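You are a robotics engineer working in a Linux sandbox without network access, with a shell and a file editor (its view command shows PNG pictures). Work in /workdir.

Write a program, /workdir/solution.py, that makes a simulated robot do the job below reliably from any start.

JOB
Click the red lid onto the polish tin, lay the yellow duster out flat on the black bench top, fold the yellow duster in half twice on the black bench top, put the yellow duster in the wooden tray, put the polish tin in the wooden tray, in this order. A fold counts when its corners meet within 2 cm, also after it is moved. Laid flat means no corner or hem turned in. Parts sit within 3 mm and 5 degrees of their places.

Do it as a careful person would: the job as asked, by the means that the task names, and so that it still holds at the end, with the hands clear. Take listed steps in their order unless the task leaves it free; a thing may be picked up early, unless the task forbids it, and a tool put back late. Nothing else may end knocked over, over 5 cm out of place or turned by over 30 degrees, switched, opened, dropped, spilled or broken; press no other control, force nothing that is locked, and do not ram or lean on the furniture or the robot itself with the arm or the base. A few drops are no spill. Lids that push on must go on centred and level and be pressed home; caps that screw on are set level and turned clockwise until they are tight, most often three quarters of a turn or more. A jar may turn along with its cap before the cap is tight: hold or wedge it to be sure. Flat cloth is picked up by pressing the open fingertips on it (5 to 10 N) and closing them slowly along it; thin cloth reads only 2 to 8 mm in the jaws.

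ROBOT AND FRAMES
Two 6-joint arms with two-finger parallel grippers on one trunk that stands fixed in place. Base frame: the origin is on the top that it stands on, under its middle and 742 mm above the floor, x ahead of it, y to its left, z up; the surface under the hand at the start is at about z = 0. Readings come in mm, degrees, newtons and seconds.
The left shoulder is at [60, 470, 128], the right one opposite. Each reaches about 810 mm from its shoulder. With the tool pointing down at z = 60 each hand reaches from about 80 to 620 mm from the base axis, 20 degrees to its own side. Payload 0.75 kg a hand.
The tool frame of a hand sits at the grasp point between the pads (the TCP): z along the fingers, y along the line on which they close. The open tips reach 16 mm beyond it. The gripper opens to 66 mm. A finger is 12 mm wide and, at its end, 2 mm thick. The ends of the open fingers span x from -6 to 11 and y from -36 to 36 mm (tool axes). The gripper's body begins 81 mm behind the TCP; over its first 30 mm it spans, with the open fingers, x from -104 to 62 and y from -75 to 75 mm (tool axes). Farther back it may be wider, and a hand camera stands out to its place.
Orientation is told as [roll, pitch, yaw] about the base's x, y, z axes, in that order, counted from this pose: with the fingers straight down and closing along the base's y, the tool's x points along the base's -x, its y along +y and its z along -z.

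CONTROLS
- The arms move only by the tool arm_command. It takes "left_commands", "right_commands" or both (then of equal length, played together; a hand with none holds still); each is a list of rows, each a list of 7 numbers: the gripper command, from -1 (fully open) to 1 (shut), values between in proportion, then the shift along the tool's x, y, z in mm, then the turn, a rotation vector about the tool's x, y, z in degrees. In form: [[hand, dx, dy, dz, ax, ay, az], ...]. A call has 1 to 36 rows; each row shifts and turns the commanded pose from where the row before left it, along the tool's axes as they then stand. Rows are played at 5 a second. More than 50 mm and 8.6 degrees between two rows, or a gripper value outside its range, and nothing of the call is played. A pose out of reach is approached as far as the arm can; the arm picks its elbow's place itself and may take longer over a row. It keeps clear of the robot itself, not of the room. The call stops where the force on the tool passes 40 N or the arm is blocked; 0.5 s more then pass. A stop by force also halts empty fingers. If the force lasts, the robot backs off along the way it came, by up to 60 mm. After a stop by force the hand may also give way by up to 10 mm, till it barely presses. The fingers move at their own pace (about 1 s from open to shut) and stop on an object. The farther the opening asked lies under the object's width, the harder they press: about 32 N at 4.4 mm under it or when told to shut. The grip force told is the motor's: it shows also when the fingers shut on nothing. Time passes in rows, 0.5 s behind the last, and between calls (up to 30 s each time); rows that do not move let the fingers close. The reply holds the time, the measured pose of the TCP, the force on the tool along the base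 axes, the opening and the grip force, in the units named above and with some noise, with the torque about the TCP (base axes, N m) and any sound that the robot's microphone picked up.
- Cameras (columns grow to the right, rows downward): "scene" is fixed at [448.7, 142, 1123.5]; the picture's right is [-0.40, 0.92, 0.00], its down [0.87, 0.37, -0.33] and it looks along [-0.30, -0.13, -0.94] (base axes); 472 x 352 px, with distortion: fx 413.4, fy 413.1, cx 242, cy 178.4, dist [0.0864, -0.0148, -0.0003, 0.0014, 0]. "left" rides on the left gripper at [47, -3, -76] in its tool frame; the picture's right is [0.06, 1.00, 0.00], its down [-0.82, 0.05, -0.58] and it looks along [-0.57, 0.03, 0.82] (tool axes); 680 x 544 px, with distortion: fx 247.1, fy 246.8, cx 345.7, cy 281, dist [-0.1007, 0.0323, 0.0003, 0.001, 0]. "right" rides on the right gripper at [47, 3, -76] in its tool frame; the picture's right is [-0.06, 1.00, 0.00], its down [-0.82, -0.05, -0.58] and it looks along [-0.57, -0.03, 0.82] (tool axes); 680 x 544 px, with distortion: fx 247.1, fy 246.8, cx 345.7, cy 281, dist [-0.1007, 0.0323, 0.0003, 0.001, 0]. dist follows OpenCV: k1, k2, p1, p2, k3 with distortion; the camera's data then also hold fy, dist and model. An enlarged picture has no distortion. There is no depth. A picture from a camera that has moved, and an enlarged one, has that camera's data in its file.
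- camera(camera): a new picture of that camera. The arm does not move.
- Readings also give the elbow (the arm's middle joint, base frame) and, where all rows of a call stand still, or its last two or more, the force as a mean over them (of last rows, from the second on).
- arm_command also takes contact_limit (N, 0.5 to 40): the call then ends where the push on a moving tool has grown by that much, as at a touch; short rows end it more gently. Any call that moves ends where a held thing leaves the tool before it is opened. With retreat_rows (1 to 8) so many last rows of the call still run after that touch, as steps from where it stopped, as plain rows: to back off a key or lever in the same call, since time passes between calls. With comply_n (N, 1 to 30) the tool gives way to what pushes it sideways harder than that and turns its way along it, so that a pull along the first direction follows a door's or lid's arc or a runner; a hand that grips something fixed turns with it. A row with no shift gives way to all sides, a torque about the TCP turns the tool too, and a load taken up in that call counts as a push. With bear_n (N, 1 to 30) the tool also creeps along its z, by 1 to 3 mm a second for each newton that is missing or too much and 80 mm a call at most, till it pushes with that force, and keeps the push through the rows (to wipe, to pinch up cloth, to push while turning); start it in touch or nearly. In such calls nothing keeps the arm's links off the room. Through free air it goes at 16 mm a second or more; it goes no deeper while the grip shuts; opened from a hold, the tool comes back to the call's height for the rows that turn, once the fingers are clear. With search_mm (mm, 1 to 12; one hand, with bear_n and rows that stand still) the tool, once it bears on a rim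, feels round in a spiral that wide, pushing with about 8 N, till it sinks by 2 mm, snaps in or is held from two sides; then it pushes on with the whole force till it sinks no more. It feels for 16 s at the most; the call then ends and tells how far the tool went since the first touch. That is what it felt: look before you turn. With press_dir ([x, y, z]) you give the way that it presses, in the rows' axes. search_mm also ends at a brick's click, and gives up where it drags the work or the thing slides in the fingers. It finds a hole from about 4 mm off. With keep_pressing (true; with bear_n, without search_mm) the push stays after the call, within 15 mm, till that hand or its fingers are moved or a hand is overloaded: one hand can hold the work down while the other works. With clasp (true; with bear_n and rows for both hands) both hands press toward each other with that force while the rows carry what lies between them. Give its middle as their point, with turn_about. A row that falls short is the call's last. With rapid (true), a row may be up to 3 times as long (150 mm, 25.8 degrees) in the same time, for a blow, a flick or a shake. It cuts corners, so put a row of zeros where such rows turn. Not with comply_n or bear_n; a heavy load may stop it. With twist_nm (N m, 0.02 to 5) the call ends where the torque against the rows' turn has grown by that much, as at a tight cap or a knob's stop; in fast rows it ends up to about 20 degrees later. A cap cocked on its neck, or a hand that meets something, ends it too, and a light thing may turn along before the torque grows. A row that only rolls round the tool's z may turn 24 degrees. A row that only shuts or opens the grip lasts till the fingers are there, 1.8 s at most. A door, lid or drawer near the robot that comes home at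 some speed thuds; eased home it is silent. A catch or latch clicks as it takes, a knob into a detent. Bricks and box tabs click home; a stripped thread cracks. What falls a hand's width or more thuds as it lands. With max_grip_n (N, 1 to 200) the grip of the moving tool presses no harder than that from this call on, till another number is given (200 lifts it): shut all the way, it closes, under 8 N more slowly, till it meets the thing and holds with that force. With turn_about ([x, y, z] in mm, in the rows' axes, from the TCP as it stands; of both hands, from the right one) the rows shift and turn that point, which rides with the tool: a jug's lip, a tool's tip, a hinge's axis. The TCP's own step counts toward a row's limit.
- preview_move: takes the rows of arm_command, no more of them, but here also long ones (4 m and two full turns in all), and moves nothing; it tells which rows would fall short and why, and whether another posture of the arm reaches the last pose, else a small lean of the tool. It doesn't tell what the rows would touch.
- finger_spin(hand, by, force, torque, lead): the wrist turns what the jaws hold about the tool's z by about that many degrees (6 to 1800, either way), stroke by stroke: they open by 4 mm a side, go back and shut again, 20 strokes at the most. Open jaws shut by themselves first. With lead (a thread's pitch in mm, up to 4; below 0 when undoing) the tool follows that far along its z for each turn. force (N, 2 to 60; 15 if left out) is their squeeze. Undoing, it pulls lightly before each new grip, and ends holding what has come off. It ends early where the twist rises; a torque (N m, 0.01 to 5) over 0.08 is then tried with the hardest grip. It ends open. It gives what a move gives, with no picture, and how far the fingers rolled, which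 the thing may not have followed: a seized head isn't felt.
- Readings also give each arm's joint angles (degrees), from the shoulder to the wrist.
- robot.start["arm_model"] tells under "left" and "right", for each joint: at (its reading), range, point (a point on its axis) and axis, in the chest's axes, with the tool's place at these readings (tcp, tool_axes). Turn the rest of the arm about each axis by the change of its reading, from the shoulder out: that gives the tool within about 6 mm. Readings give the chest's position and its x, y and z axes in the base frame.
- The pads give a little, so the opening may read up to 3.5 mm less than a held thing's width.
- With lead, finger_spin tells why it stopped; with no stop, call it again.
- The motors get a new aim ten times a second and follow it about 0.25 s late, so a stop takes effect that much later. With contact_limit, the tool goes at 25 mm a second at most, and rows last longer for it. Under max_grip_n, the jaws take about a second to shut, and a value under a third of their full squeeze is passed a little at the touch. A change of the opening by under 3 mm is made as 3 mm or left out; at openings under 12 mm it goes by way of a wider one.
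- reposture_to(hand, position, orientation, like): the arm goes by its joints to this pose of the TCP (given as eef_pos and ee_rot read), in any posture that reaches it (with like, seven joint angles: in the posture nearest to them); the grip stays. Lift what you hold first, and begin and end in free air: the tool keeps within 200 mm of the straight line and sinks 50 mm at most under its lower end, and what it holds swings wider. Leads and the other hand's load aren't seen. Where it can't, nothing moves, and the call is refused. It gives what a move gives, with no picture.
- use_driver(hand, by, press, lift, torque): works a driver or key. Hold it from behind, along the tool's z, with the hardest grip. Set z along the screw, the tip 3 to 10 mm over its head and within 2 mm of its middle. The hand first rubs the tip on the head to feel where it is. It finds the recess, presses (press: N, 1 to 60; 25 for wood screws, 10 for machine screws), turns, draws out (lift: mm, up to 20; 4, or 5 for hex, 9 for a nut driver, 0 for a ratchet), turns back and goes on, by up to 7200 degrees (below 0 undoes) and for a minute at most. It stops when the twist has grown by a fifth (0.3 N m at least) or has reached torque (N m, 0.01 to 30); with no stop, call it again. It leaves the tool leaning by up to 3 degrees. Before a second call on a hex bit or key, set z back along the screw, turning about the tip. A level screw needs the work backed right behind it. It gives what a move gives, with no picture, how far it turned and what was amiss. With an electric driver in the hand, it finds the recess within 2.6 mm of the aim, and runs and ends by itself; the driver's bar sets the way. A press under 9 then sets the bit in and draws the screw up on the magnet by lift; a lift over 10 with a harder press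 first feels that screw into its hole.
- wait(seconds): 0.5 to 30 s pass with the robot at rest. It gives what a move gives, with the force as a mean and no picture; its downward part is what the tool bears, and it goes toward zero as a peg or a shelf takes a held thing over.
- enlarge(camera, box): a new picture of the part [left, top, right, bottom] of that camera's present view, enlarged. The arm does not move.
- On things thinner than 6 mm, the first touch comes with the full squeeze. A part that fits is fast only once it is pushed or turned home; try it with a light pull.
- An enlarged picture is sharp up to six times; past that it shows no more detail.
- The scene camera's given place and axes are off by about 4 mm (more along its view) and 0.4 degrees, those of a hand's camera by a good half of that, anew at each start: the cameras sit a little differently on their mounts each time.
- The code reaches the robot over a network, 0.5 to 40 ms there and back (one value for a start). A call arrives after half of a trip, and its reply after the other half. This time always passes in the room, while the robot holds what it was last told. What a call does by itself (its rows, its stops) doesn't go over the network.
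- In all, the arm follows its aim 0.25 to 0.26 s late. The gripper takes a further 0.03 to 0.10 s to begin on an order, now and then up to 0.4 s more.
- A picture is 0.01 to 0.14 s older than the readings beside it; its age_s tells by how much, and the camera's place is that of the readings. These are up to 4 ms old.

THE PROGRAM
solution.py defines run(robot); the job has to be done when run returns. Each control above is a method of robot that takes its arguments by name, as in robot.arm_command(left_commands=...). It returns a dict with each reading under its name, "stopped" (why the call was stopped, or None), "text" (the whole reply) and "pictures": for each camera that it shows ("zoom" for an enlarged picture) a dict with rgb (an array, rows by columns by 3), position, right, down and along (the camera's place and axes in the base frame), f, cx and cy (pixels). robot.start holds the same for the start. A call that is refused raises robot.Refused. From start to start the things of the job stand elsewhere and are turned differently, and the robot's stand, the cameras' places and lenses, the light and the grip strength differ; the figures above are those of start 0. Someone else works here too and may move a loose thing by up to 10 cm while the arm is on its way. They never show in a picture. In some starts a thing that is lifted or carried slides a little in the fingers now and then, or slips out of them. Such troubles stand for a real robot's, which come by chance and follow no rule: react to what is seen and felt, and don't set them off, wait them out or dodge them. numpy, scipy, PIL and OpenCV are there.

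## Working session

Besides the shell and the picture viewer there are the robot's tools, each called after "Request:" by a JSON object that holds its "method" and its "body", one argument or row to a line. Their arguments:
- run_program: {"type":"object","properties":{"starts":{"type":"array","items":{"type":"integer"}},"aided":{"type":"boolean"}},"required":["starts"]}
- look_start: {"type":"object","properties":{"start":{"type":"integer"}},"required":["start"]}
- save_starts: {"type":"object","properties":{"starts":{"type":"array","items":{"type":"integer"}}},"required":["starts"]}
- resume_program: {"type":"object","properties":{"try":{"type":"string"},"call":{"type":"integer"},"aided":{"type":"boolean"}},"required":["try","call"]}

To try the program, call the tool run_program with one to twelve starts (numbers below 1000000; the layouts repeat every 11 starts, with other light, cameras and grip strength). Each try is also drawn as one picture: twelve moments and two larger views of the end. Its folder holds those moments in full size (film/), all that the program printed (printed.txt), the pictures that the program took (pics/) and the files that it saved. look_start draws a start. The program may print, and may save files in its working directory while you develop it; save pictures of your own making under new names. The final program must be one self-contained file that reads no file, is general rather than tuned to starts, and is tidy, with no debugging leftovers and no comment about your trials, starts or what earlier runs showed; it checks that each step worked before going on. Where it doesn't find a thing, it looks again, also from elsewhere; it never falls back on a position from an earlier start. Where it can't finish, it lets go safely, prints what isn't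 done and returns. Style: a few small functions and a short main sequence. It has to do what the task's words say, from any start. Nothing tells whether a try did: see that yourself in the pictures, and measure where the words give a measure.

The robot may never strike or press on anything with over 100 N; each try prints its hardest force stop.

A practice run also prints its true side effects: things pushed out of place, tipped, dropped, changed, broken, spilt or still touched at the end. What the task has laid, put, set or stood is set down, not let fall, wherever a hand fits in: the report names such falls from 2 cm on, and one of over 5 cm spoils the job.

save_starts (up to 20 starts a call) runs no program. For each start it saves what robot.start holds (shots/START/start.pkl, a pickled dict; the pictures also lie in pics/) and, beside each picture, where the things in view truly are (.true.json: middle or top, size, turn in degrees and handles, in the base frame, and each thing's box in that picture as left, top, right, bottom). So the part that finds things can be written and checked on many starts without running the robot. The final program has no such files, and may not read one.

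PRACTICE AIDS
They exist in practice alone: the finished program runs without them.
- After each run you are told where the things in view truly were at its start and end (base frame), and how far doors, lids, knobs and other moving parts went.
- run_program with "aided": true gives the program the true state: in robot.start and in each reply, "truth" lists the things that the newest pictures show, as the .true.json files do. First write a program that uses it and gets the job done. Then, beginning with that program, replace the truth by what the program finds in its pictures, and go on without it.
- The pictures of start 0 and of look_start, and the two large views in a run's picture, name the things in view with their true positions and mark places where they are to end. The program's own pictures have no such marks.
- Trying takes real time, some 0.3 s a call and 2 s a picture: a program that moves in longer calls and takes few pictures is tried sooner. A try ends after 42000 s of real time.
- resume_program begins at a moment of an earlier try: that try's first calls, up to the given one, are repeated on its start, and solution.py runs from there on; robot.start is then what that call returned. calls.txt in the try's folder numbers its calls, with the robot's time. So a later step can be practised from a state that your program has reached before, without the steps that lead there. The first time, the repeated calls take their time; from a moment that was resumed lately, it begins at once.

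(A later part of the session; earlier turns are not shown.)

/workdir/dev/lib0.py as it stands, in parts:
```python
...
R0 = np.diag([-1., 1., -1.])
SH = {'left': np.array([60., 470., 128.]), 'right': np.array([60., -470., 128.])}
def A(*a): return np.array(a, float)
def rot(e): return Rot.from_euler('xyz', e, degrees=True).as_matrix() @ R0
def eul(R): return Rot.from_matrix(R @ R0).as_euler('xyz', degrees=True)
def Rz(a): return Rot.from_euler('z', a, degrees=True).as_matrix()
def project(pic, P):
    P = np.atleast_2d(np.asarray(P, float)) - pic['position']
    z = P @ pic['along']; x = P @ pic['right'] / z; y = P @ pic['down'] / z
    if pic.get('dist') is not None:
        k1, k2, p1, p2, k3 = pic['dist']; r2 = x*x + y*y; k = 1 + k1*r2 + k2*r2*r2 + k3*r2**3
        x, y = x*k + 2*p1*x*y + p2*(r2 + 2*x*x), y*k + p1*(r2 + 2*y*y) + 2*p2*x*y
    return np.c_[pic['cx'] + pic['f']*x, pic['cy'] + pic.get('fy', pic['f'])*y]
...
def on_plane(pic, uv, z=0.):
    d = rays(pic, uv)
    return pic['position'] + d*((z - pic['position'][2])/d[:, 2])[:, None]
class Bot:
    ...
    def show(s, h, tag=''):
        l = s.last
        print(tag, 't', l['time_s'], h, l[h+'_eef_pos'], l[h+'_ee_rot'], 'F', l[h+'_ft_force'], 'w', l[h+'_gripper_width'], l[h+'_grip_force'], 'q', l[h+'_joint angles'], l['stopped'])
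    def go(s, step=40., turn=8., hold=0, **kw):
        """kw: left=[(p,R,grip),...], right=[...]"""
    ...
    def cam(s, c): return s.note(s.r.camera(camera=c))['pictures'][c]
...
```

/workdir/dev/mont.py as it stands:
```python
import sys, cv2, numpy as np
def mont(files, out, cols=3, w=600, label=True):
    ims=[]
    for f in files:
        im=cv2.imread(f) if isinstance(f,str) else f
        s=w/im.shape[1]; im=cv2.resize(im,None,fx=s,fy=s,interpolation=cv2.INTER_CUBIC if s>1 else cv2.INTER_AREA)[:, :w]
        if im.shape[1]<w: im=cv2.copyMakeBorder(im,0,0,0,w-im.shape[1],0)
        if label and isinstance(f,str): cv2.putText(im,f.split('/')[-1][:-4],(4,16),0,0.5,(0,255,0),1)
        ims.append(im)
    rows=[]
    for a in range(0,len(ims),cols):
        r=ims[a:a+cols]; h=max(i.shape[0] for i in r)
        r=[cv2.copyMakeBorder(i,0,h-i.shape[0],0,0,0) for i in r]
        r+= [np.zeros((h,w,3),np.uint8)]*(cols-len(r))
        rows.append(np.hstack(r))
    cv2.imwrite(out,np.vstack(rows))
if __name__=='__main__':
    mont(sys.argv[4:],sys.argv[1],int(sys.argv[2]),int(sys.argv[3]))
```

View /workdir/v/a.png

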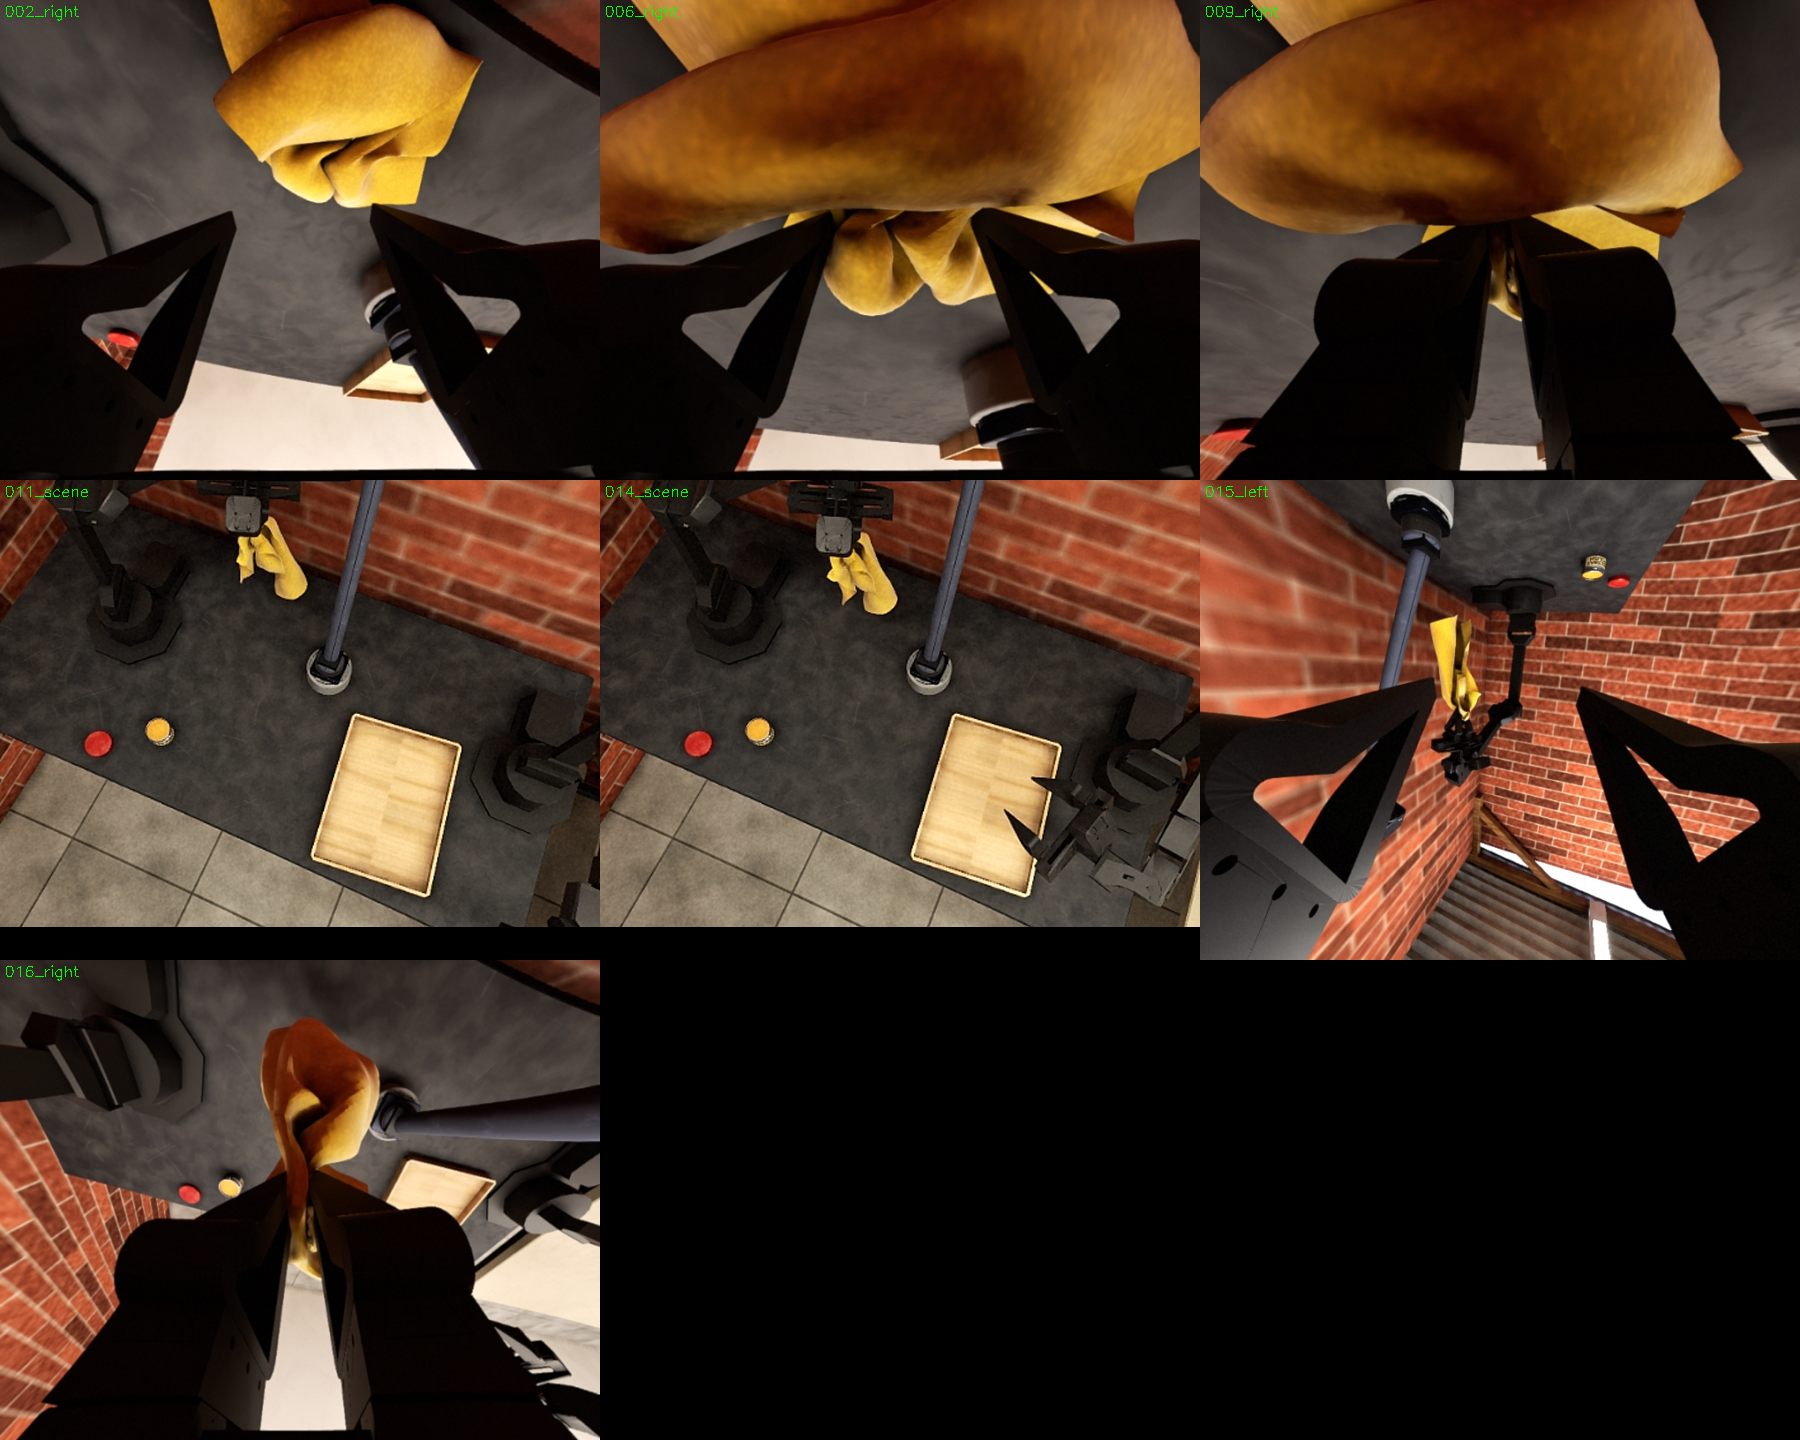

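```bash
cd /workdir; which gcc g++ cc clang tcc rustc go as ld make node java; python3 -c "
import pkgutil; print(sorted(m.name for m in pkgutil.iter_modules() if 'site-packages' in str(getattr(m.module_finder,'path',''))))"; lscpu | head -20; cat runs/005_start0/calls.txt; df -h /workdir
```

```text
['OpenGL', 'PIL', 'absl', 'etils', 'fsspec', 'glfw', 'importlib_resources', 'mujoco', 'numpy', 'scipy', 'typing_extensions', 'zipp']
1 3.8 s arm_command
2 3.8 s camera
3 5.3 s arm_command
4 7.3 s arm_command
5 7.3 s camera
6 17.9 s arm_command
7 17.9 s camera
8 22.0 s arm_command
9 22.0 s camera
10 22.9 s arm_command
11 26.6 s arm_command
12 26.6 s camera
13 26.7 s camera
14 26.7 s camera
Filesystem      Size  Used Avail Use% Mounted on
/dev/vda        252G  1.5G   80G   2% /which: no gcc in (/usr/local/sbin:/usr/local/bin:/usr/sbin:/usr/bin:/sbin:/bin)
which: no g++ in (/usr/local/sbin:/usr/local/bin:/usr/sbin:/usr/bin:/sbin:/bin)
which: no cc in (/usr/local/sbin:/usr/local/bin:/usr/sbin:/usr/bin:/sbin:/bin)
which: no clang in (/usr/local/sbin:/usr/local/bin:/usr/sbin:/usr/bin:/sbin:/bin)
which: no tcc in (/usr/local/sbin:/usr/local/bin:/usr/sbin:/usr/bin:/sbin:/bin)
which: no rustc in (/usr/local/sbin:/usr/local/bin:/usr/sbin:/usr/bin:/sbin:/bin)
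which: no go in (/usr/local/sbin:/usr/local/bin:/usr/sbin:/usr/bin:/sbin:/bin)
which: no as in (/usr/local/sbin:/usr/local/bin:/usr/sbin:/usr/bin:/sbin:/bin)
which: no ld in (/usr/local/sbin:/usr/local/bin:/usr/sbin:/usr/bin:/sbin:/bin)
which: no make in (/usr/local/sbin:/usr/local/bin:/usr/sbin:/usr/bin:/sbin:/bin)
which: no node in (/usr/local/sbin:/usr/local/bin:/usr/sbin:/usr/bin:/sbin:/bin)
which: no java in (/usr/local/sbin:/usr/local/bin:/usr/sbin:/usr/bin:/sbin:/bin)
bash: lscpu: command not found
```

```bash
cd /workdir; python3 -c "import mujoco; print(mujoco.__version__)"; cat > dev/camerr.py <<'EOF'
exec(open('dev/lib0.py').read())
for i in range(20):
    d=pickle.load(open(f'shots/{i}/start.pkl','rb'))
    out=f'{i:2d}'
    for c in ('scene','right','left'):
        pic=d['pictures'][c]
        for x in json.load(open(f'shots/{i}/pics/000_{c}.true.json'))['things']:
            if 'box' in x and 'polish' in x['name']:
                a=np.linspace(0,6.283,60); r=x['size'][0]/2
                P=np.vstack([np.c_[x['centre'][0]+r*np.cos(a),x['centre'][1]+r*np.sin(a),np.full(60,z)] for z in x['foot_top_z']])
                uv=project(pic,P); bx=np.r_[uv.min(0),uv.max(0)]
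                tb=np.array(x['box'],float); 
                e=on_plane(pic,(tb[:2]+tb[2:])/2,x['centre'][2])[0]-on_plane(pic,(bx[:2]+bx[2:])/2,x['centre'][2])[0]
                out+=f" | {c} {x['name'][-3:]} px {(tb[:2]+tb[2:]-bx[:2]-bx[2:])/2} mm {e[:2]}"
    print(out)
EOF
python3 dev/camerr.py
```

```text
3.10.0
 0 | scene tin px [-0.5 -0.1] mm [ 0.3 -1.2] | scene lid px [-0.8 -0.6] mm [-0.8 -2.8] | right tin px [21.2  1.6] mm [ 2.2 22.5] | right lid px [13.7 -6. ] mm [-6.2 17.6]
 1 | scene tin px [4.9 2.9] mm [  3.5 -13.4] | scene lid px [5.6 3.4] mm [  3.9 -14. ] | right tin px [ 15.7 -10.5] mm [-14.1  21. ] | right lid px [ 13.3 -10.4] mm [-11.2  19.1] | left tin px [-22.9 -19.3] mm [-20.3 -10.7]
 2 | scene tin px [ 1.7 -0.8] mm [ 4.6 -2.8] | scene lid px [ 1.2 -0.9] mm [ 3.9 -1.5] | right tin px [-33.6  15.7] mm [ 11.6 -29.4] | right lid px [-21.3  11.9] mm [  9.9 -21.2] | left tin px [-3.7  3. ] mm [ 3.1 -4.8] | left lid px [-3.   4.5] mm [ 4.6 -5.4]
 3 | scene tin px [4.3 1.4] mm [-11.6  -9.8] | scene lid px [4.1 1. ] mm [-10.5  -9.9] | right tin px [-42.5   2.1] mm [  1.2 -57.9] | right lid px [-34.2   8. ] mm [  8.3 -53.1]
 4 | scene tin px [-0.4 -0.8] mm [-1.5 -2. ] | scene lid px [-1.1 -4.1] mm [-9.3 -8.5] | right tin px [-9.9  2.1] mm [  2.2 -12. ] | right lid px [-7.  0.] mm [-0.7 -7.7]
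 5 | scene tin px [0.1 1.5] mm [1.9 5.7] | scene lid px [-0.3  0.8] mm [2.2 2.3] | right tin px [-6.4 14.5] mm [ 21.5 -15.8] | right lid px [-7. 19.] mm [ 23.8 -10.7]
 6 | scene tin px [-0.5  3.1] mm [-8.6  6.4] | scene lid px [-1.1  3.8] mm [-10.5   9.5] | right tin px [23.2  2.1] mm [ 3.1 29.6] | right lid px [16.  -1.1] mm [-0.7 21.2]
 7 | scene tin px [-1.9  0.4] mm [4.9 2. ] | scene lid px [-2.4 -0.8] mm [ 6.8 -0.8] | left tin px [27.7 50.6] mm [32.  17.4] | left lid px [18.8 68.5] mm [43.4 18.2]
 8 | scene tin px [0.1 0.1] mm [ 0.2 -0.3] | scene lid px [-0.4 -0.2] mm [-1.4  1.3] | right tin px [6.6 3.8] mm [4.3 7.4] | right lid px [10.7  3. ] mm [ 3.3 13. ]
 9 | scene tin px [0.9 0.3] mm [1.7 2.2] | scene lid px [ 1.6 -0. ] mm [1.4 4.5] | right tin px [ 7.6 -3.7] mm [-4.6 10.4] | right lid px [ 6.8 -4.1] mm [-4.8  9.8] | left tin px [-1.2 -6.2] mm [-6.4  2.8] | left lid px [74.6 21.6] mm [10.3 38. ]
10 | scene tin px [-3.5 -1.4] mm [ 0.7 12.3] | scene lid px [-3.9 -1.9] mm [ 1.9 13.4] | right tin px [1.1 8.3] mm [10.1  4.3] | right lid px [ 7.3 -9.1] mm [-8.2  9.6]
11 | scene tin px [-3.9  0.6] mm [-8.7  9.2] | scene lid px [-4.   0.8] mm [-9.5  9. ] | right tin px [15.5 -7.8] mm [-9.5 23. ] | right lid px [ 11.3 -10.3] mm [-15.6  21.4]
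12 | scene tin px [2.7 2.4] mm [-10.8  -5.5] | scene lid px [2.7 1.9] mm [-9.2 -6. ] | right tin px [  8.6 -14.3] mm [-19.6  13.3] | right lid px [  7.3 -13.5] mm [-15.4  14.6]
13 | scene tin px [-0.9 -0.4] mm [0.7 2.5] | scene lid px [-1.   0.3] mm [-1.3  2.4] | right tin px [-14.1   7.3] mm [  9.4 -19.6] | right lid px [-12.4   6.1] mm [  7.6 -18.3]
14 | scene tin px [1.3 1.1] mm [-6.3 -2. ] | scene lid px [1.2 0.8] mm [-5.2 -2.1] | right tin px [-39.   -1.1] mm [ -2.9 -57.5] | right lid px [-32.2  -1.5] mm [ -5.9 -49.9]
15 | scene tin px [-0.5 -1.2] mm [ 0.3 -3.8] | scene lid px [-1.6 -1.2] mm [ 3.2 -5.7] | right tin px [-6.3  3.3] mm [ 3.9 -7.7] | right lid px [-3.5  1.5] mm [ 1.1 -4.7]
16 | scene tin px [-1.9 -0.2] mm [-0.9  6.6] | scene lid px [-1.2 -0.4] mm [0.3 4.5] | right tin px [-13.2  10.5] mm [  9.3 -18.5] | right lid px [-16.8  19.3] mm [ 13.8 -17.1]
17 | scene tin px [-0.8  1.6] mm [3.8 5.2] | scene lid px [-1.4  2.2] mm [6.3 7.4] | right tin px [ 18.7 -10.4] mm [-12.1  24.4] | right lid px [ 13.8 -11.6] mm [-15.3  21.4]
18 | scene tin px [3.4 2. ] mm [-11.2  -3.3] | scene lid px [3.7 2.2] mm [-12.   -3.6]
19 | scene tin px [ 0.3 -0.1] mm [ 1.  -0.3] | scene lid px [ 0.  -0.7] mm [1.2 1.7] | right tin px [4.6 4.2] mm [5.5 6.6] | right lid px [6.9 3.4] mm [ 4.3 11. ]
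```

```bash
cd /workdir; cat >> dev/lib0.py <<'EOF'
def Ry(a): return Rot.from_euler('y', a, degrees=True).as_matrix()
def Rx(a): return Rot.from_euler('x', a, degrees=True).as_matrix()
MT = np.array([[0, 0, 1.], [0, 1, 0], [-1, 0, 0]])
L1 = np.hypot(300, 60); A1 = np.degrees(np.arctan2(60, 300))
def ik(h, p, R):
    w = np.asarray(p) - 200*R[:, 2] - SH[h]
    az = np.degrees(np.arctan2(w[1], w[0])); r = np.hypot(w[0], w[1]); d = np.linalg.norm(w)
    c = (L1**2 + d*d - 300**2)/(2*L1*d)
    if abs(c) > 1: return None
    a = np.arctan2(r, w[2]) - np.arccos(c)
    f = np.degrees(np.arctan2(r - L1*np.sin(a), w[2] - L1*np.cos(a))); j2 = np.degrees(a) - A1
    W = (Rz(az) @ Ry(f-90)).T @ R @ MT.T
    j5, j6, j7 = Rot.from_matrix(W).as_euler('XYX', degrees=True)
    return A(az, j2, f-j2, j5, j6, j7)
def fk(h, q):
    az, j2, j4, j5, j6, j7 = q
    B = Rz(az); w = SH[h] + B @ Ry(j2) @ A(60, 0, 300) + B @ Ry(j2+j4) @ A(0, 0, 300)
    R = B @ Ry(j2+j4-90) @ Rx(j5) @ Ry(j6) @ Rx(j7) @ MT
    return w + 200*R[:, 2], R
def joints(rep, h):
    q = np.delete(np.array(rep[h+'_joint angles'], float), 2)
    return q*A(-1, 1, 1, -1, 1, -1) if h == 'left' else q
def azim(h, p): return np.degrees(np.arctan2(p[1]-SH[h][1], p[0]-SH[h][0]))
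def tool(h, p, yaw=None, tilt=0., az=None):
    """fingers tilted outward by tilt; yaw is the base yaw of the untilted tool"""
    az = azim(h, p) if az is None else az
    return Rz(az) @ Ry(-tilt) @ Rz(0 if yaw is None else yaw-az) @ R0
def reach(h, p, R):
    q = ik(h, p, R)
    return q is not None and -100 < q[1] < 68 and 20 < q[2] < 174 and abs(q[3]) < 170 and q[4] < 123 and abs(q[5]) < 170
EOF
cat > dev/e3.py <<'EOF'
def run(robot):
    b = Bot(robot); b.scene = robot.start['pictures']['scene']
    t0 = time.time(); print('t0', t0)
    rng = np.random.default_rng(1)
    for h, s in (('left', 1), ('right', -1)):
        b.go(**{h: [(A(330, s*420, 260), tool(h, A(330, s*420, 0)), -1)]})
    data = []
    for h, s in (('right', -1), ('left', 1)):
        for (x, y, z, dy, tl) in [(300, 300, 220, 0, 0), (300, 300, 120, 0, 0), (300, 300, 120, 50, 0), (300, 300, 120, 100, 0), (300, 300, 120, -50, 0), (300, 300, 120, -100, 0), (200, 250, 150, 0, 0), (200, 200, 150, 0, 30), (300, 150, 280, 0, 0), (300, 100, 120, 0, 0), (300, 100, 120, 60, 0), (300, 100, 120, -60, 0), (300, 0, 120, 0, 0), (280, -100, 120, 0, 40), (280, 50, 300, 0, 50), (180, 50, 130, 0, 0), (280, 250, 130, 0, -20), (330, 420, 260, 0, 0)]:
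            p = A(x, s*y, z); R = tool(h, p, azim(h, p)+dy, tl)
            if not reach(h, p, R): print('skip', p); continue
            b.go(**{h: [(p, R, -1)]}, step=50, turn=8.5); b.show(h)
            pic = b.cam(h); data.append((h, dict(b.last), pic))
    pickle.dump((robot.start, data), open('cal.pkl', 'wb'))
    print(time.time()-t0)
EOF
cat dev/lib0.py dev/e3.py > solution.py; python3 -c "
exec(open('dev/lib0.py').read())
for i in (0,1,7):
  d=pickle.load(open(f'shots/{i}/start.pkl','rb'))
  for h in SH:
    p,R=fk(h,joints(d,h)); print(p,eul(R),d[h+'_eef_pos'],d[h+'_ee_rot'],ik(h,np.array(d[h+'_eef_pos']),rot(d[h+'_ee_rot'])),joints(d,h))
"
```

```text
[395.9 470.9 237.2] [ 0.1  1.  -0.2] [395.4, 470.7, 236.8] [0.1, 1.1, -0.2] [ 0.1 -3.9 92.9  0.1 92.1  0.3] [ 0.1 -3.9 92.8  0.1 92.1  0.3]
[ 325.1 -348.2  243.9] [-0.4  1.   0.1] [324.5, -348.3, 244.1] [-0.4, 1.0, 0.1] [ 24.7 -12.2 100.3   0.1  93.   24.6] [ 24.6 -12.1 100.2   0.1  93.   24.5]
[288.4  -5.2 217.6] [ 1.1  0.7 -0.5] [288.1, -5.1, 217.8] [1.2, 0.7, -0.5] [-64.3  48.4  14.8  -0.1 118.2 -63.9] [-64.3  47.9  15.8  -0.1 117.6 -63.8]
[ 272.9 -408.2  293.5] [-0.2  1.   0.1] [272.9, -408.5, 293.9] [-0.2, 0.9, 0.1] [ 16.1 -24.1 101.1   0.1 103.9  16. ] [ 16.1 -24.  101.1   0.1 103.9  16. ]
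[268.9 321.1 346.3] [ 0.6  1.  -0.1] [268.9, 321.5, 346.6] [0.6, 0.8, 0.0] [-35.4 -14.7  82.5   0.  113.2 -35.4] [-35.4 -14.6  82.5  -0.1 113.2 -35.3]
[348.6 -42.2 217.2] [-1.1  0.7  0.5] [348.2, -42.4, 217.8] [-1.0, 0.7, 0.5] [ 56.   38.9  32.9   0.  109.4  55.5] [ 56.   39.1  32.6   0.  109.6  55.5]
```

Request:
{"method": "run_program", "body": {
  "starts": [3,0,7],
  "aided": true
}}

```text
start 3: the program ran to its end; ended at 75 s after 74 calls; force stops 0; side effects: none; picture: runs/006_start3/film.png
truly, at the start (base frame, mm): polish tin middle [287.0, -219.0, 18.0], turned -111.0 degrees; polish tin lid middle [325.0, -465.0, 7.0], turned -121.0 degrees; yellow duster middle [-170.0, -111.0, 25.0], its own corners [[-115.0, -114.0, 1.0], [-190.0, -9.0, 2.0], [-115.0, -147.0, 24.0], [-171.0, -222.0, 1.0]], 18% lying open; black bench top top [90.0, -100.0, 0.0], turned 90.0 degrees; wooden tray top [78.0, 219.0, 6.0], turned 95.0 degrees
truly, at the end (base frame, mm): polish tin middle [287.0, -219.0, 18.0], turned -111.0 degrees; polish tin lid middle [325.0, -465.0, 7.0], turned -121.0 degrees; yellow duster middle [-170.0, -111.0, 25.0], its own corners [[-115.0, -114.0, 1.0], [-190.0, -9.0, 2.0], [-115.0, -147.0, 24.0], [-171.0, -222.0, 1.0]], 18% lying open; black bench top top [90.0, -100.0, 0.0], turned 90.0 degrees; wooden tray top [78.0, 219.0, 6.0], turned 95.0 degrees; wooden tray middle [78.0, 219.0, 14.0], turned 95.0 degrees
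F [-1.3, 1.2, -4.3] w 65.9 0.0 q [9.2, -16.0, 0.0, 101.4, 0.4, 95.7, -1.6] None
 t 39.9 left [302.2, 300.3, 223.6] [0.2, -0.8, -34.6] F [1.3, -0.1, 2.9] w 65.9 0.1 q [35.2, -12.5, 0.0, 104.5, -0.2, 87.3, 0.6] None
 t 41.1 left [299.6, 300.3, 121.0] [0.2, 0.1, -35.2] F [1.8, -0.4, 2.3] w 65.9 0.1 q [35.4, -8.2, 0.0, 120.3, -0.2, 68.1, 0.2] None
 t 42.9 left [298.1, 299.5, 117.5] [0.3, 0.4, 13.2] F [-0.2, 1.1, 2.0] w 65.9 0.1 q [35.5, -7.8, 0.0, 120.6, 0.1, 67.8, 48.6] None
 t 45.0 left [299.8, 299.9, 117.1] [0.2, 0.0, 64.7] F [2.1, -2.1, -0.5] w 65.9 0.0 q [35.3, -7.8, 0.0, 120.7, 0.1, 67.4, 99.9] None
 t 49.2 left [299.0, 301.8, 117.7] [-0.3, 0.5, -84.0] F [0.3, -1.0, -1.2] w 65.9 0.0 q [35.3, -7.9, 0.0, 120.6, -0.3, 67.9, -48.6] None
 t 51.3 left [298.2, 301.1, 119.3] [-0.6, -0.2, -135.4] F [-1.0, 0.1, -2.7] w 65.9 0.1 q [35.3, -8.1, 0.0, 120.5, 0.1, 68.2, -100.1] None
 t 53.9 left [205.0, 249.5, 153.2] [0.7, -1.0, -57.9] F [3.6, -3.3, 2.5] w 65.9 0.1 q [57.2, -16.6, 0.0, 122.0, -0.7, 73.6, -0.5] None
 t 55.3 left [199.9, 201.9, 149.2] [0.1, -29.3, -62.2] F [2.6, -4.6, 0.3] w 65.9 0.0 q [62.6, -26.0, 0.0, 135.5, -0.5, 41.2, 0.7] None
 t 56.7 left [293.5, 150.7, 278.8] [-0.2, -0.7, -54.3] F [-4.4, 6.2, -4.8] w 65.9 0.1 q [53.7, 7.8, 0.0, 70.4, 0.2, 101.2, -0.6] None
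 t 58.1 left [305.6, 100.9, 128.2] [0.1, -0.3, -56.2] F [0.2, -0.4, 2.8] w 65.9 0.1 q [56.4, 18.2, 0.0, 84.7, -0.1, 76.9, 0.2] None
 t 60.1 left [301.5, 97.9, 116.6] [-0.1, -0.1, 2.5] F [1.7, -1.9, 2.3] w 65.9 0.0 q [57.0, 18.8, 0.0, 85.9, 0.0, 75.2, 59.5] None
 t 63.7 left [298.8, 99.7, 116.4] [-0.6, 0.4, -115.9] F [1.0, -0.5, 0.4] w 65.9 0.0 q [57.2, 18.8, 0.0, 86.0, 0.0, 75.9, -58.8] None
 t 65.7 left [298.6, 4.0, 119.1] [0.0, 0.6, -63.7] F [-4.5, 10.3, -2.5] w 65.9 0.0 q [62.9, 36.4, 0.0, 56.5, 0.0, 87.7, -0.9] None
 t 67.4 left [280.9, -103.4, 108.6] [0.2, -38.8, -68.8] F [2.1, -9.3, -0.7] w 65.9 0.1 q [69.1, 30.5, 0.0, 77.3, -0.6, 33.4, 0.7] None
 t 69.0 left [272.8, 50.2, 304.8] [-0.6, -51.3, -62.1] F [1.7, -6.3, 3.2] w 65.9 0.0 q [63.2, -8.4, 0.0, 99.1, -0.5, 38.1, 1.0] None
 t 71.1 left [186.3, 55.5, 133.3] [0.5, -0.2, -73.7] F [-1.9, 7.5, -1.4] w 65.9 0.1 q [73.3, 16.0, 0.0, 86.9, -0.5, 77.0, -0.4] None
 t 72.7 left [279.6, 243.3, 124.3] [-0.6, 20.0, -45.5] F [4.3, -5.0, -0.5] w 65.9 0.1 q [45.6, 8.4, 0.0, 102.0, 0.6, 89.7, 0.0] None
 t 74.5 left [329.7, 422.5, 256.4] [-0.4, 1.2, -10.8] F [-0.8, 0.0, -4.5] w 65.9 0.0 q [9.6, -15.2, 0.0, 100.8, 0.4, 95.6, -1.2] None
208.71430683135986

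start 0: the program ran to its end; ended at 71 s after 74 calls; force stops 0; side effects: none; picture: runs/006_start0/film.png
truly, at the start (base frame, mm): polish tin middle [277.0, -281.0, 18.0], turned 155.0 degrees; polish tin lid middle [351.0, -390.0, 7.0], turned 147.0 degrees; yellow duster middle [-152.0, -170.0, 23.0], its own corners [[-109.0, -198.0, 1.0], [-106.0, -56.0, 2.0], [-104.0, -203.0, 45.0], [-201.0, -278.0, 1.0]], 23% lying open; black bench top top [90.0, -100.0, 0.0], turned 90.0 degrees; wooden tray top [218.0, 224.0, 6.0], turned 96.0 degrees; wooden tray middle [218.0, 224.0, 14.0], turned 96.0 degrees
truly, at the end (base frame, mm): polish tin middle [277.0, -281.0, 18.0], turned 155.0 degrees; polish tin lid middle [351.0, -390.0, 7.0], turned 147.0 degrees; yellow duster middle [-152.0, -170.0, 23.0], its own corners [[-109.0, -198.0, 1.0], [-106.0, -56.0, 2.0], [-104.0, -203.0, 45.0], [-201.0, -278.0, 1.0]], 23% lying open; black bench top top [90.0, -100.0, 0.0], turned 90.0 degrees; wooden tray top [218.0, 224.0, 6.0], turned 96.0 degrees; wooden tray middle [218.0, 224.0, 14.0], turned 96.0 degrees
F [-0.1, 0.2, -3.7] w 66.0 0.1 q [9.6, -15.7, 0.0, 101.2, 0.6, 95.8, -0.7] None
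 t 38.6 left [300.7, 298.8, 224.9] [0.4, -0.5, -35.0] F [0.3, 0.2, 2.2] w 66.0 0.0 q [35.7, -12.4, 0.0, 104.1, -0.4, 87.8, 0.7] None
 t 39.7 left [299.9, 297.5, 120.6] [0.2, -0.2, -35.3] F [0.1, 0.1, 1.7] w 66.0 0.0 q [35.8, -8.0, 0.0, 120.1, -0.3, 67.8, 0.6] None
 t 41.5 left [298.8, 300.0, 116.4] [0.2, 0.5, 13.7] F [1.4, -0.4, 1.5] w 66.0 0.1 q [35.3, -7.7, 0.0, 120.7, 0.3, 67.5, 48.9] None
 t 43.2 left [299.1, 302.3, 116.3] [0.8, -0.3, 64.8] F [0.7, 0.1, -1.8] w 66.0 0.1 q [35.2, -7.7, 0.0, 120.7, -0.2, 67.9, 100.0] None
 t 47.3 left [299.8, 300.7, 118.5] [-0.1, 0.1, -84.2] F [1.6, -0.4, -2.6] w 66.0 0.1 q [35.3, -8.1, 0.0, 120.6, -0.1, 67.6, -48.9] None
 t 49.3 left [299.5, 300.6, 118.8] [-0.2, -0.1, -135.2] F [0.1, 0.0, -2.9] w 66.0 0.1 q [35.3, -8.1, 0.0, 120.6, 0.0, 67.7, -100.0] None
 t 51.8 left [202.6, 250.8, 150.6] [0.4, -0.5, -58.5] F [2.5, -2.6, -1.0] w 66.0 0.0 q [57.3, -16.6, 0.0, 122.5, -0.4, 73.6, -1.1] None
 t 53.2 left [200.2, 200.5, 151.4] [0.5, -29.9, -62.3] F [3.4, -3.3, 0.0] w 66.0 0.1 q [63.2, -26.2, 0.0, 135.4, -1.5, 40.9, 1.8] None
 t 54.5 left [295.9, 149.8, 280.4] [-0.3, -0.3, -54.2] F [-3.6, 4.5, -3.1] w 66.0 0.0 q [53.5, 8.6, 0.0, 69.0, 0.3, 102.1, -0.7] None
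 t 55.8 left [305.6, 98.5, 126.4] [0.0, -0.4, -56.1] F [0.4, 0.4, 1.9] w 66.0 0.1 q [56.6, 18.5, 0.0, 84.5, -0.1, 76.6, 0.4] None
 t 57.8 left [301.0, 102.1, 114.5] [0.4, 0.2, 2.7] F [1.9, -1.7, 0.4] w 66.0 0.0 q [56.8, 18.6, 0.0, 86.7, 0.0, 75.1, 59.5] None
 t 61.3 left [298.1, 101.5, 114.9] [-0.6, 0.5, -115.9] F [1.4, -2.4, -1.1] w 66.0 0.0 q [57.2, 18.5, 0.0, 86.7, -0.1, 75.5, -58.8] None
 t 63.2 left [297.4, 1.5, 126.8] [0.1, -0.6, -64.3] F [-4.7, 9.5, -2.2] w 66.0 0.0 q [63.2, 35.7, 0.0, 56.2, -0.1, 87.5, -1.2] None
 t 64.8 left [282.1, -102.1, 107.4] [0.5, -38.5, -68.8] F [4.6, -9.7, -0.4] w 66.0 0.0 q [69.0, 30.6, 0.0, 77.3, -1.1, 33.6, 1.0] None
 t 66.3 left [277.5, 50.2, 301.1] [-1.1, -51.1, -61.9] F [1.7, -5.2, 2.0] w 66.0 0.1 q [62.3, -7.9, 0.0, 99.2, 1.2, 37.7, -0.7] None
 t 68.2 left [181.3, 57.7, 135.1] [0.6, -0.3, -73.7] F [-1.1, 7.7, -1.4] w 66.0 0.1 q [73.9, 15.3, 0.0, 87.6, -0.6, 76.9, 0.3] None
 t 69.8 left [280.5, 241.7, 127.7] [-0.8, 20.2, -45.1] F [4.0, -4.0, 0.6] w 66.0 0.0 q [45.4, 8.6, 0.0, 101.0, 0.9, 90.6, 0.2] None
 t 71.3 left [328.6, 425.5, 258.5] [-0.6, 1.0, -10.7] F [0.1, -0.2, -2.5] w 66.0 0.1 q [9.0, -15.6, 0.0, 100.8, 0.5, 95.8, -1.7] None
212.61757826805115

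start 7: the program ran to its end; ended at 74 s after 74 calls; force stops 0; side effects: none; picture: runs/006_start7/film.png
truly, at the start (base frame, mm): polish tin middle [100.0, 133.0, 18.0], turned 92.0 degrees; polish tin lid middle [64.0, 254.0, 7.0], turned 35.0 degrees; yellow duster middle [487.0, 30.0, 22.0], its own corners [[431.0, 61.0, 1.0], [433.0, -67.0, 2.0], [540.0, 110.0, 29.0], [514.0, 144.0, 1.0]], 23% lying open; black bench top top [260.0, -50.0, 0.0], turned -90.0 degrees; wooden tray top [235.0, -248.0, 6.0], turned -97.0 degrees; wooden tray middle [235.0, -248.0, 14.0], turned -97.0 degrees
truly, at the end (base frame, mm): polish tin middle [100.0, 133.0, 18.0], turned 92.0 degrees; polish tin lid middle [64.0, 254.0, 7.0], turned 35.0 degrees; yellow duster middle [487.0, 30.0, 22.0], its own corners [[431.0, 61.0, 1.0], [433.0, -67.0, 2.0], [540.0, 110.0, 29.0], [514.0, 144.0, 1.0]], 23% lying open; black bench top top [260.0, -50.0, 0.0], turned -90.0 degrees; wooden tray top [235.0, -248.0, 6.0], turned -97.0 degrees; wooden tray middle [235.0, -248.0, 14.0], turned -97.0 degrees
[0.2, 0.5, -4.5] w 65.9 0.0 q [9.7, -15.1, 0.0, 100.2, 0.5, 96.1, -1.1] None
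 t 41.3 left [302.0, 302.4, 222.2] [0.1, -0.4, -35.1] F [1.2, -1.3, 3.2] w 65.9 0.1 q [34.8, -12.5, 0.0, 104.8, -0.1, 87.4, -0.4] None
 t 42.5 left [301.7, 300.8, 121.1] [0.2, -0.1, -35.5] F [1.8, 0.0, 2.8] w 65.9 0.1 q [35.1, -8.1, 0.0, 120.1, -0.2, 67.9, -0.4] None
 t 44.2 left [299.7, 298.9, 117.0] [0.1, 0.2, 14.6] F [2.9, -1.0, 2.3] w 65.9 0.1 q [35.5, -7.7, 0.0, 120.5, 0.1, 67.5, 50.0] None
 t 46.0 left [298.2, 299.7, 117.5] [0.6, 0.0, 64.6] F [4.5, -3.0, -0.1] w 65.9 0.0 q [35.5, -7.8, 0.0, 120.6, 0.1, 67.8, 100.0] None
 t 50.2 left [298.9, 299.5, 118.1] [-0.2, 0.3, -85.0] F [1.4, -1.8, -0.7] w 65.9 0.0 q [35.6, -7.9, 0.0, 120.6, -0.2, 67.7, -49.4] None
 t 51.9 left [299.0, 299.6, 118.8] [-0.2, 0.1, -135.3] F [1.1, -1.9, -2.0] w 65.9 0.2 q [35.6, -8.1, 0.0, 120.6, -0.2, 67.6, -99.7] None
 t 54.5 left [202.7, 252.9, 151.0] [0.4, 0.0, -58.1] F [2.1, -1.8, -1.3] w 65.9 0.1 q [57.0, -16.7, 0.0, 122.5, -0.4, 74.2, -1.0] None
 t 55.9 left [201.2, 199.7, 152.6] [0.3, -30.2, -62.2] F [3.4, -4.5, 1.0] w 65.9 0.1 q [62.8, -26.2, 0.0, 135.3, -1.0, 40.8, 1.2] None
 t 57.2 left [293.4, 152.1, 277.9] [-0.4, 0.0, -54.0] F [-3.5, 5.9, -4.8] w 65.9 0.0 q [53.5, 8.0, 0.0, 70.2, 0.4, 101.8, -0.4] None
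 t 58.6 left [306.1, 97.7, 126.0] [0.1, -0.6, -56.4] F [1.6, -1.7, 1.6] w 65.9 0.1 q [56.6, 18.5, 0.0, 84.5, -0.1, 76.4, 0.2] None
 t 60.5 left [302.9, 100.4, 118.4] [0.3, 0.1, 2.8] F [-0.8, 1.1, 1.4] w 65.9 0.1 q [56.7, 18.8, 0.0, 85.7, 0.0, 75.9, 59.5] None
 t 64.1 left [298.3, 100.1, 114.8] [-0.6, 0.3, -116.1] F [0.8, -1.1, -0.2] w 65.9 0.0 q [57.2, 18.8, 0.0, 86.4, 0.0, 75.6, -59.0] None
 t 66.1 left [297.8, 2.1, 120.6] [0.1, 0.3, -63.9] F [-4.4, 10.8, -2.8] w 65.9 0.1 q [63.1, 36.4, 0.0, 56.2, -0.1, 87.7, -0.9] None
 t 67.7 left [282.6, -101.5, 112.2] [0.2, -39.0, -68.9] F [4.5, -8.9, 0.3] w 65.9 0.1 q [68.8, 30.0, 0.0, 77.6, -0.3, 33.4, 0.1] None
 t 69.2 left [272.8, 51.3, 301.2] [-0.9, -51.5, -61.8] F [1.3, -5.5, 1.8] w 65.9 0.0 q [63.1, -8.7, 0.0, 100.2, -0.1, 37.0, 0.8] None
 t 71.2 left [185.4, 55.7, 133.4] [0.7, -0.2, -73.5] F [-0.9, 7.7, -1.7] w 65.9 0.1 q [73.5, 16.0, 0.0, 86.9, -0.7, 77.0, 0.1] None
 t 72.8 left [279.0, 244.6, 127.4] [-0.8, 20.4, -45.4] F [4.3, -5.5, -0.2] w 65.9 0.0 q [45.3, 8.3, 0.0, 101.6, 0.8, 90.7, -0.2] None
 t 74.3 left [327.8, 420.8, 256.4] [-0.4, 1.0, -10.7] F [-0.8, 0.1, -3.5] w 65.9 0.2 q [10.2, -15.6, 0.0, 101.1, 0.4, 95.5, -0.5] None
222.44772362709045
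```

```bash
cd /workdir; for R in $(ls -d runs/* | tail -3); do echo $R; head -1 $R/printed.txt; tail -1 $R/printed.txt; done
```

```text
runs/006_start0
t0 1798665377.6034887
212.61757826805115
runs/006_start3
t0 1798665377.6002843
208.71430683135986
runs/006_start7
t0 1798665378.0500762
222.44772362709045
```

```bash
cd /workdir; python3 dev/mont.py v/a.png 6 320 $(ls runs/006_start3/pics/*.png | tail -n +4)
```

```text
(no output)
```

View /workdir/v/a.png

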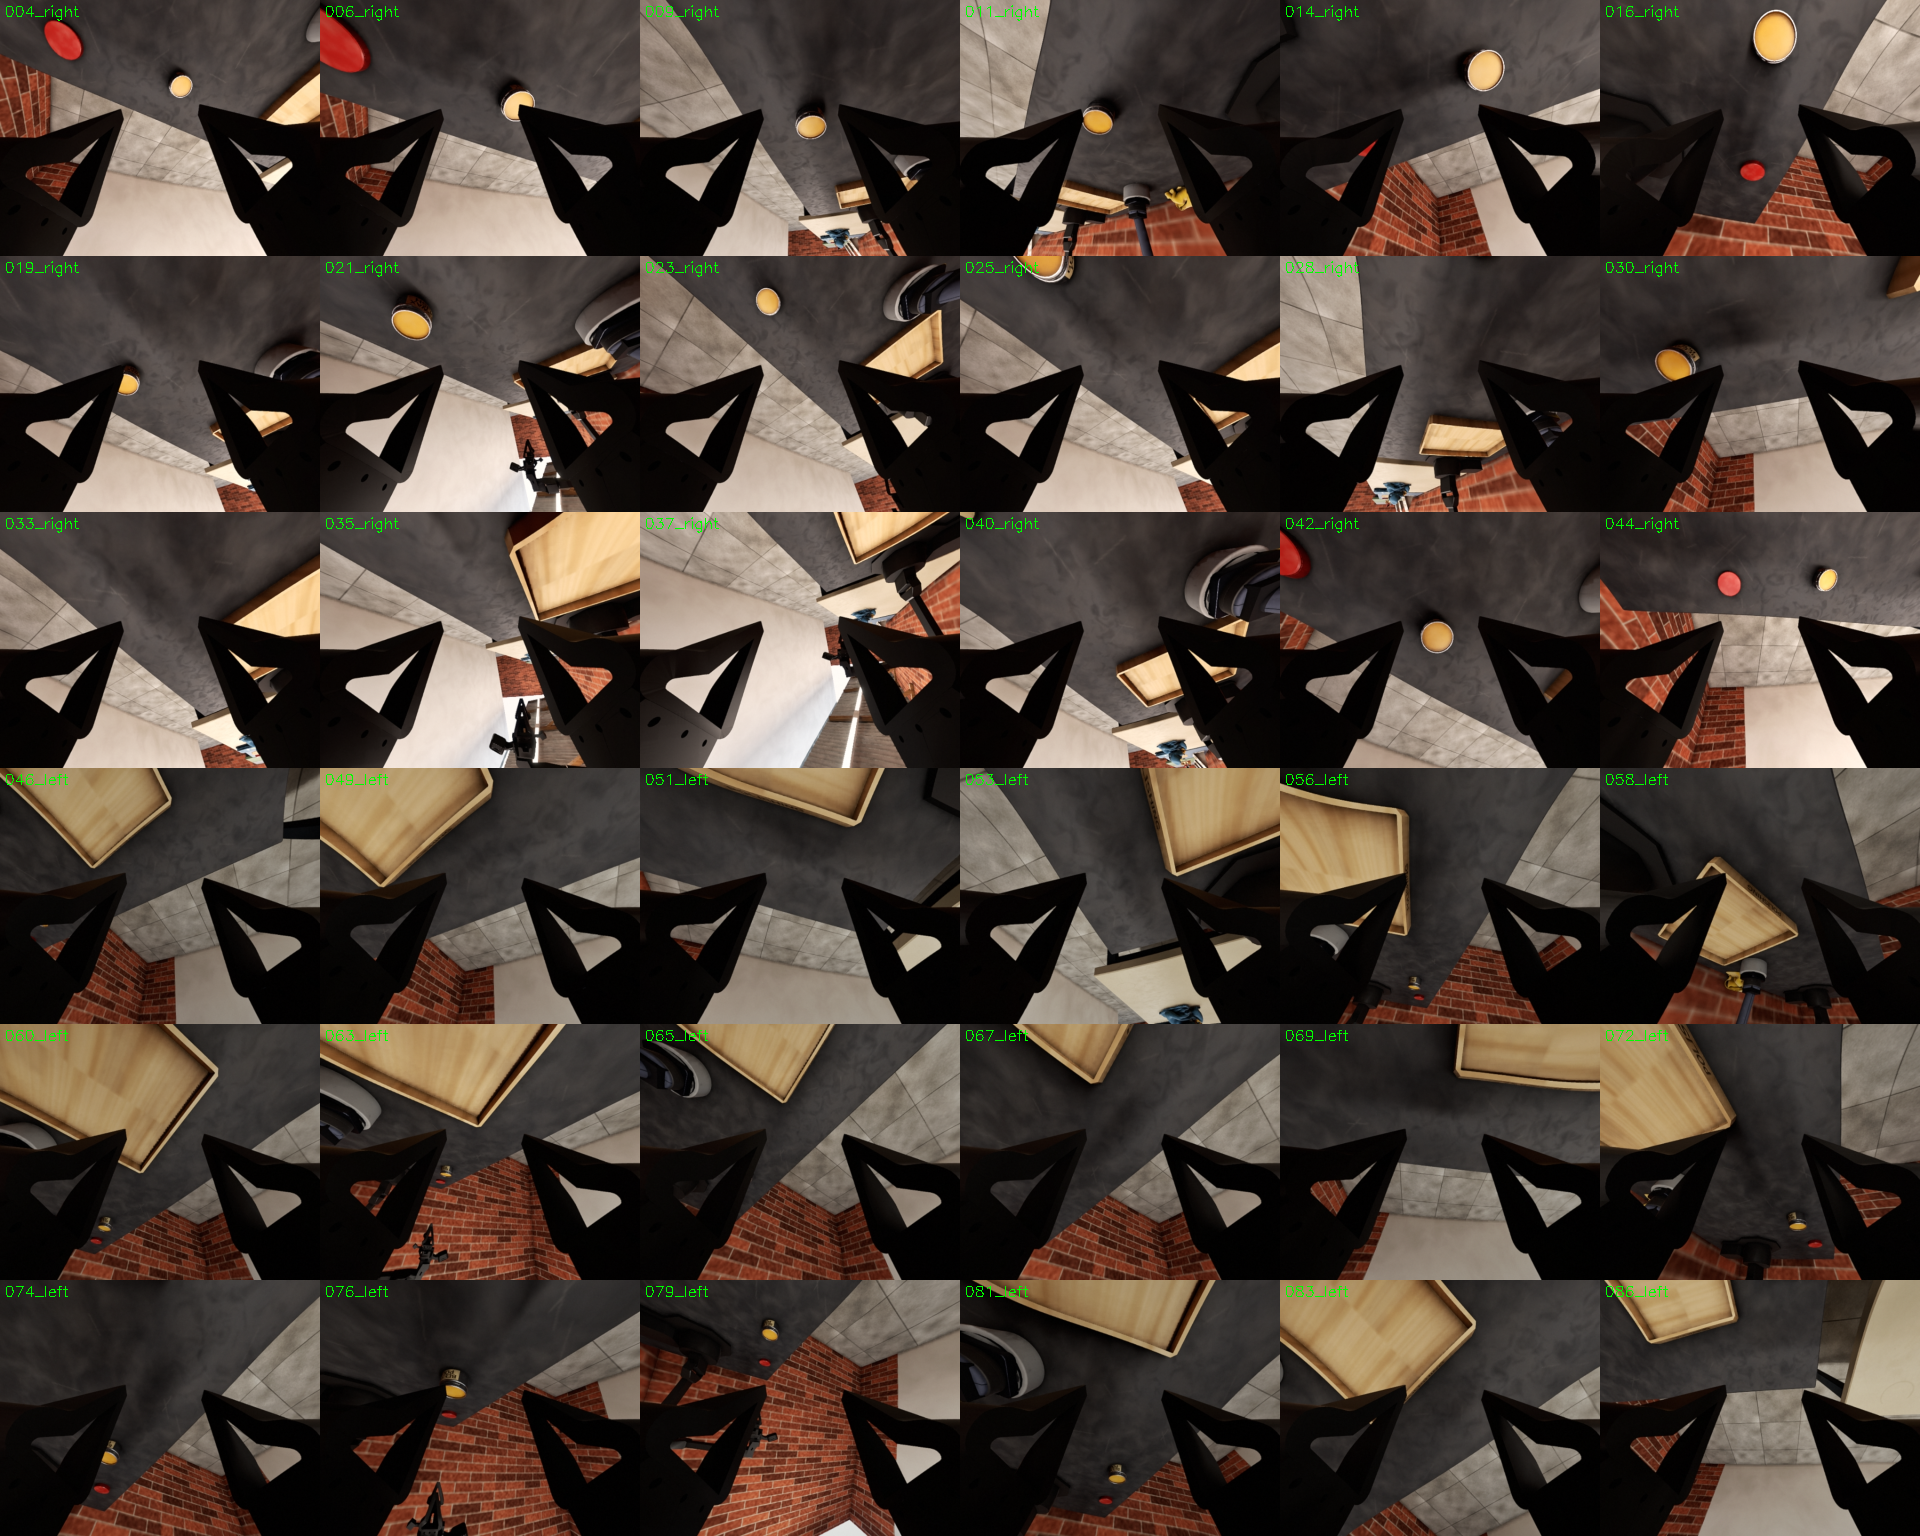

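```bash
cd /workdir; cat > dev/o1.py <<'EOF'
exec(open('dev/lib0.py').read())
import sys; sys.path.insert(0,'dev'); from mont import mont
st,data=pickle.load(open('runs/006_start0/cal.pkl','rb'))
def ortho(pic,x0,x1,y0,y1,res=1.,z=0):
    X,Y=np.meshgrid(np.arange(x0,x1,res),np.arange(y0,y1,res),indexing='ij')
    P=np.c_[X.ravel(),Y.ravel(),np.full(X.size,z)]
    uv=project(pic,P); dz=(P-pic['position'])@pic['along']; uv[dz<0.45*np.linalg.norm(P-pic['position'],axis=1)]=-1
    uv=uv.reshape(*X.shape,2).astype(np.float32)
    return cv2.remap(pic['rgb'],uv[...,0],uv[...,1],cv2.INTER_LINEAR)
def hp(im):
    g=np.log(im.astype(np.float32).mean(2)+5)
    d=cv2.GaussianBlur(g,(0,0),1.2)-cv2.GaussianBlur(g,(0,0),6)
    return cv2.cvtColor(np.clip(128+d*2000,0,255).astype(np.uint8),cv2.COLOR_GRAY2BGR)
ims=[hp(ortho(data[i][2],0,420,-450,0)) for i in (0,1,2,4,6,8,9)]+[hp(ortho(st['pictures']['scene'],0,420,-450,0))]
mont(ims,'v/a.png',4,450)
EOF
python3 dev/o1.py
```

```text
(no output)
```

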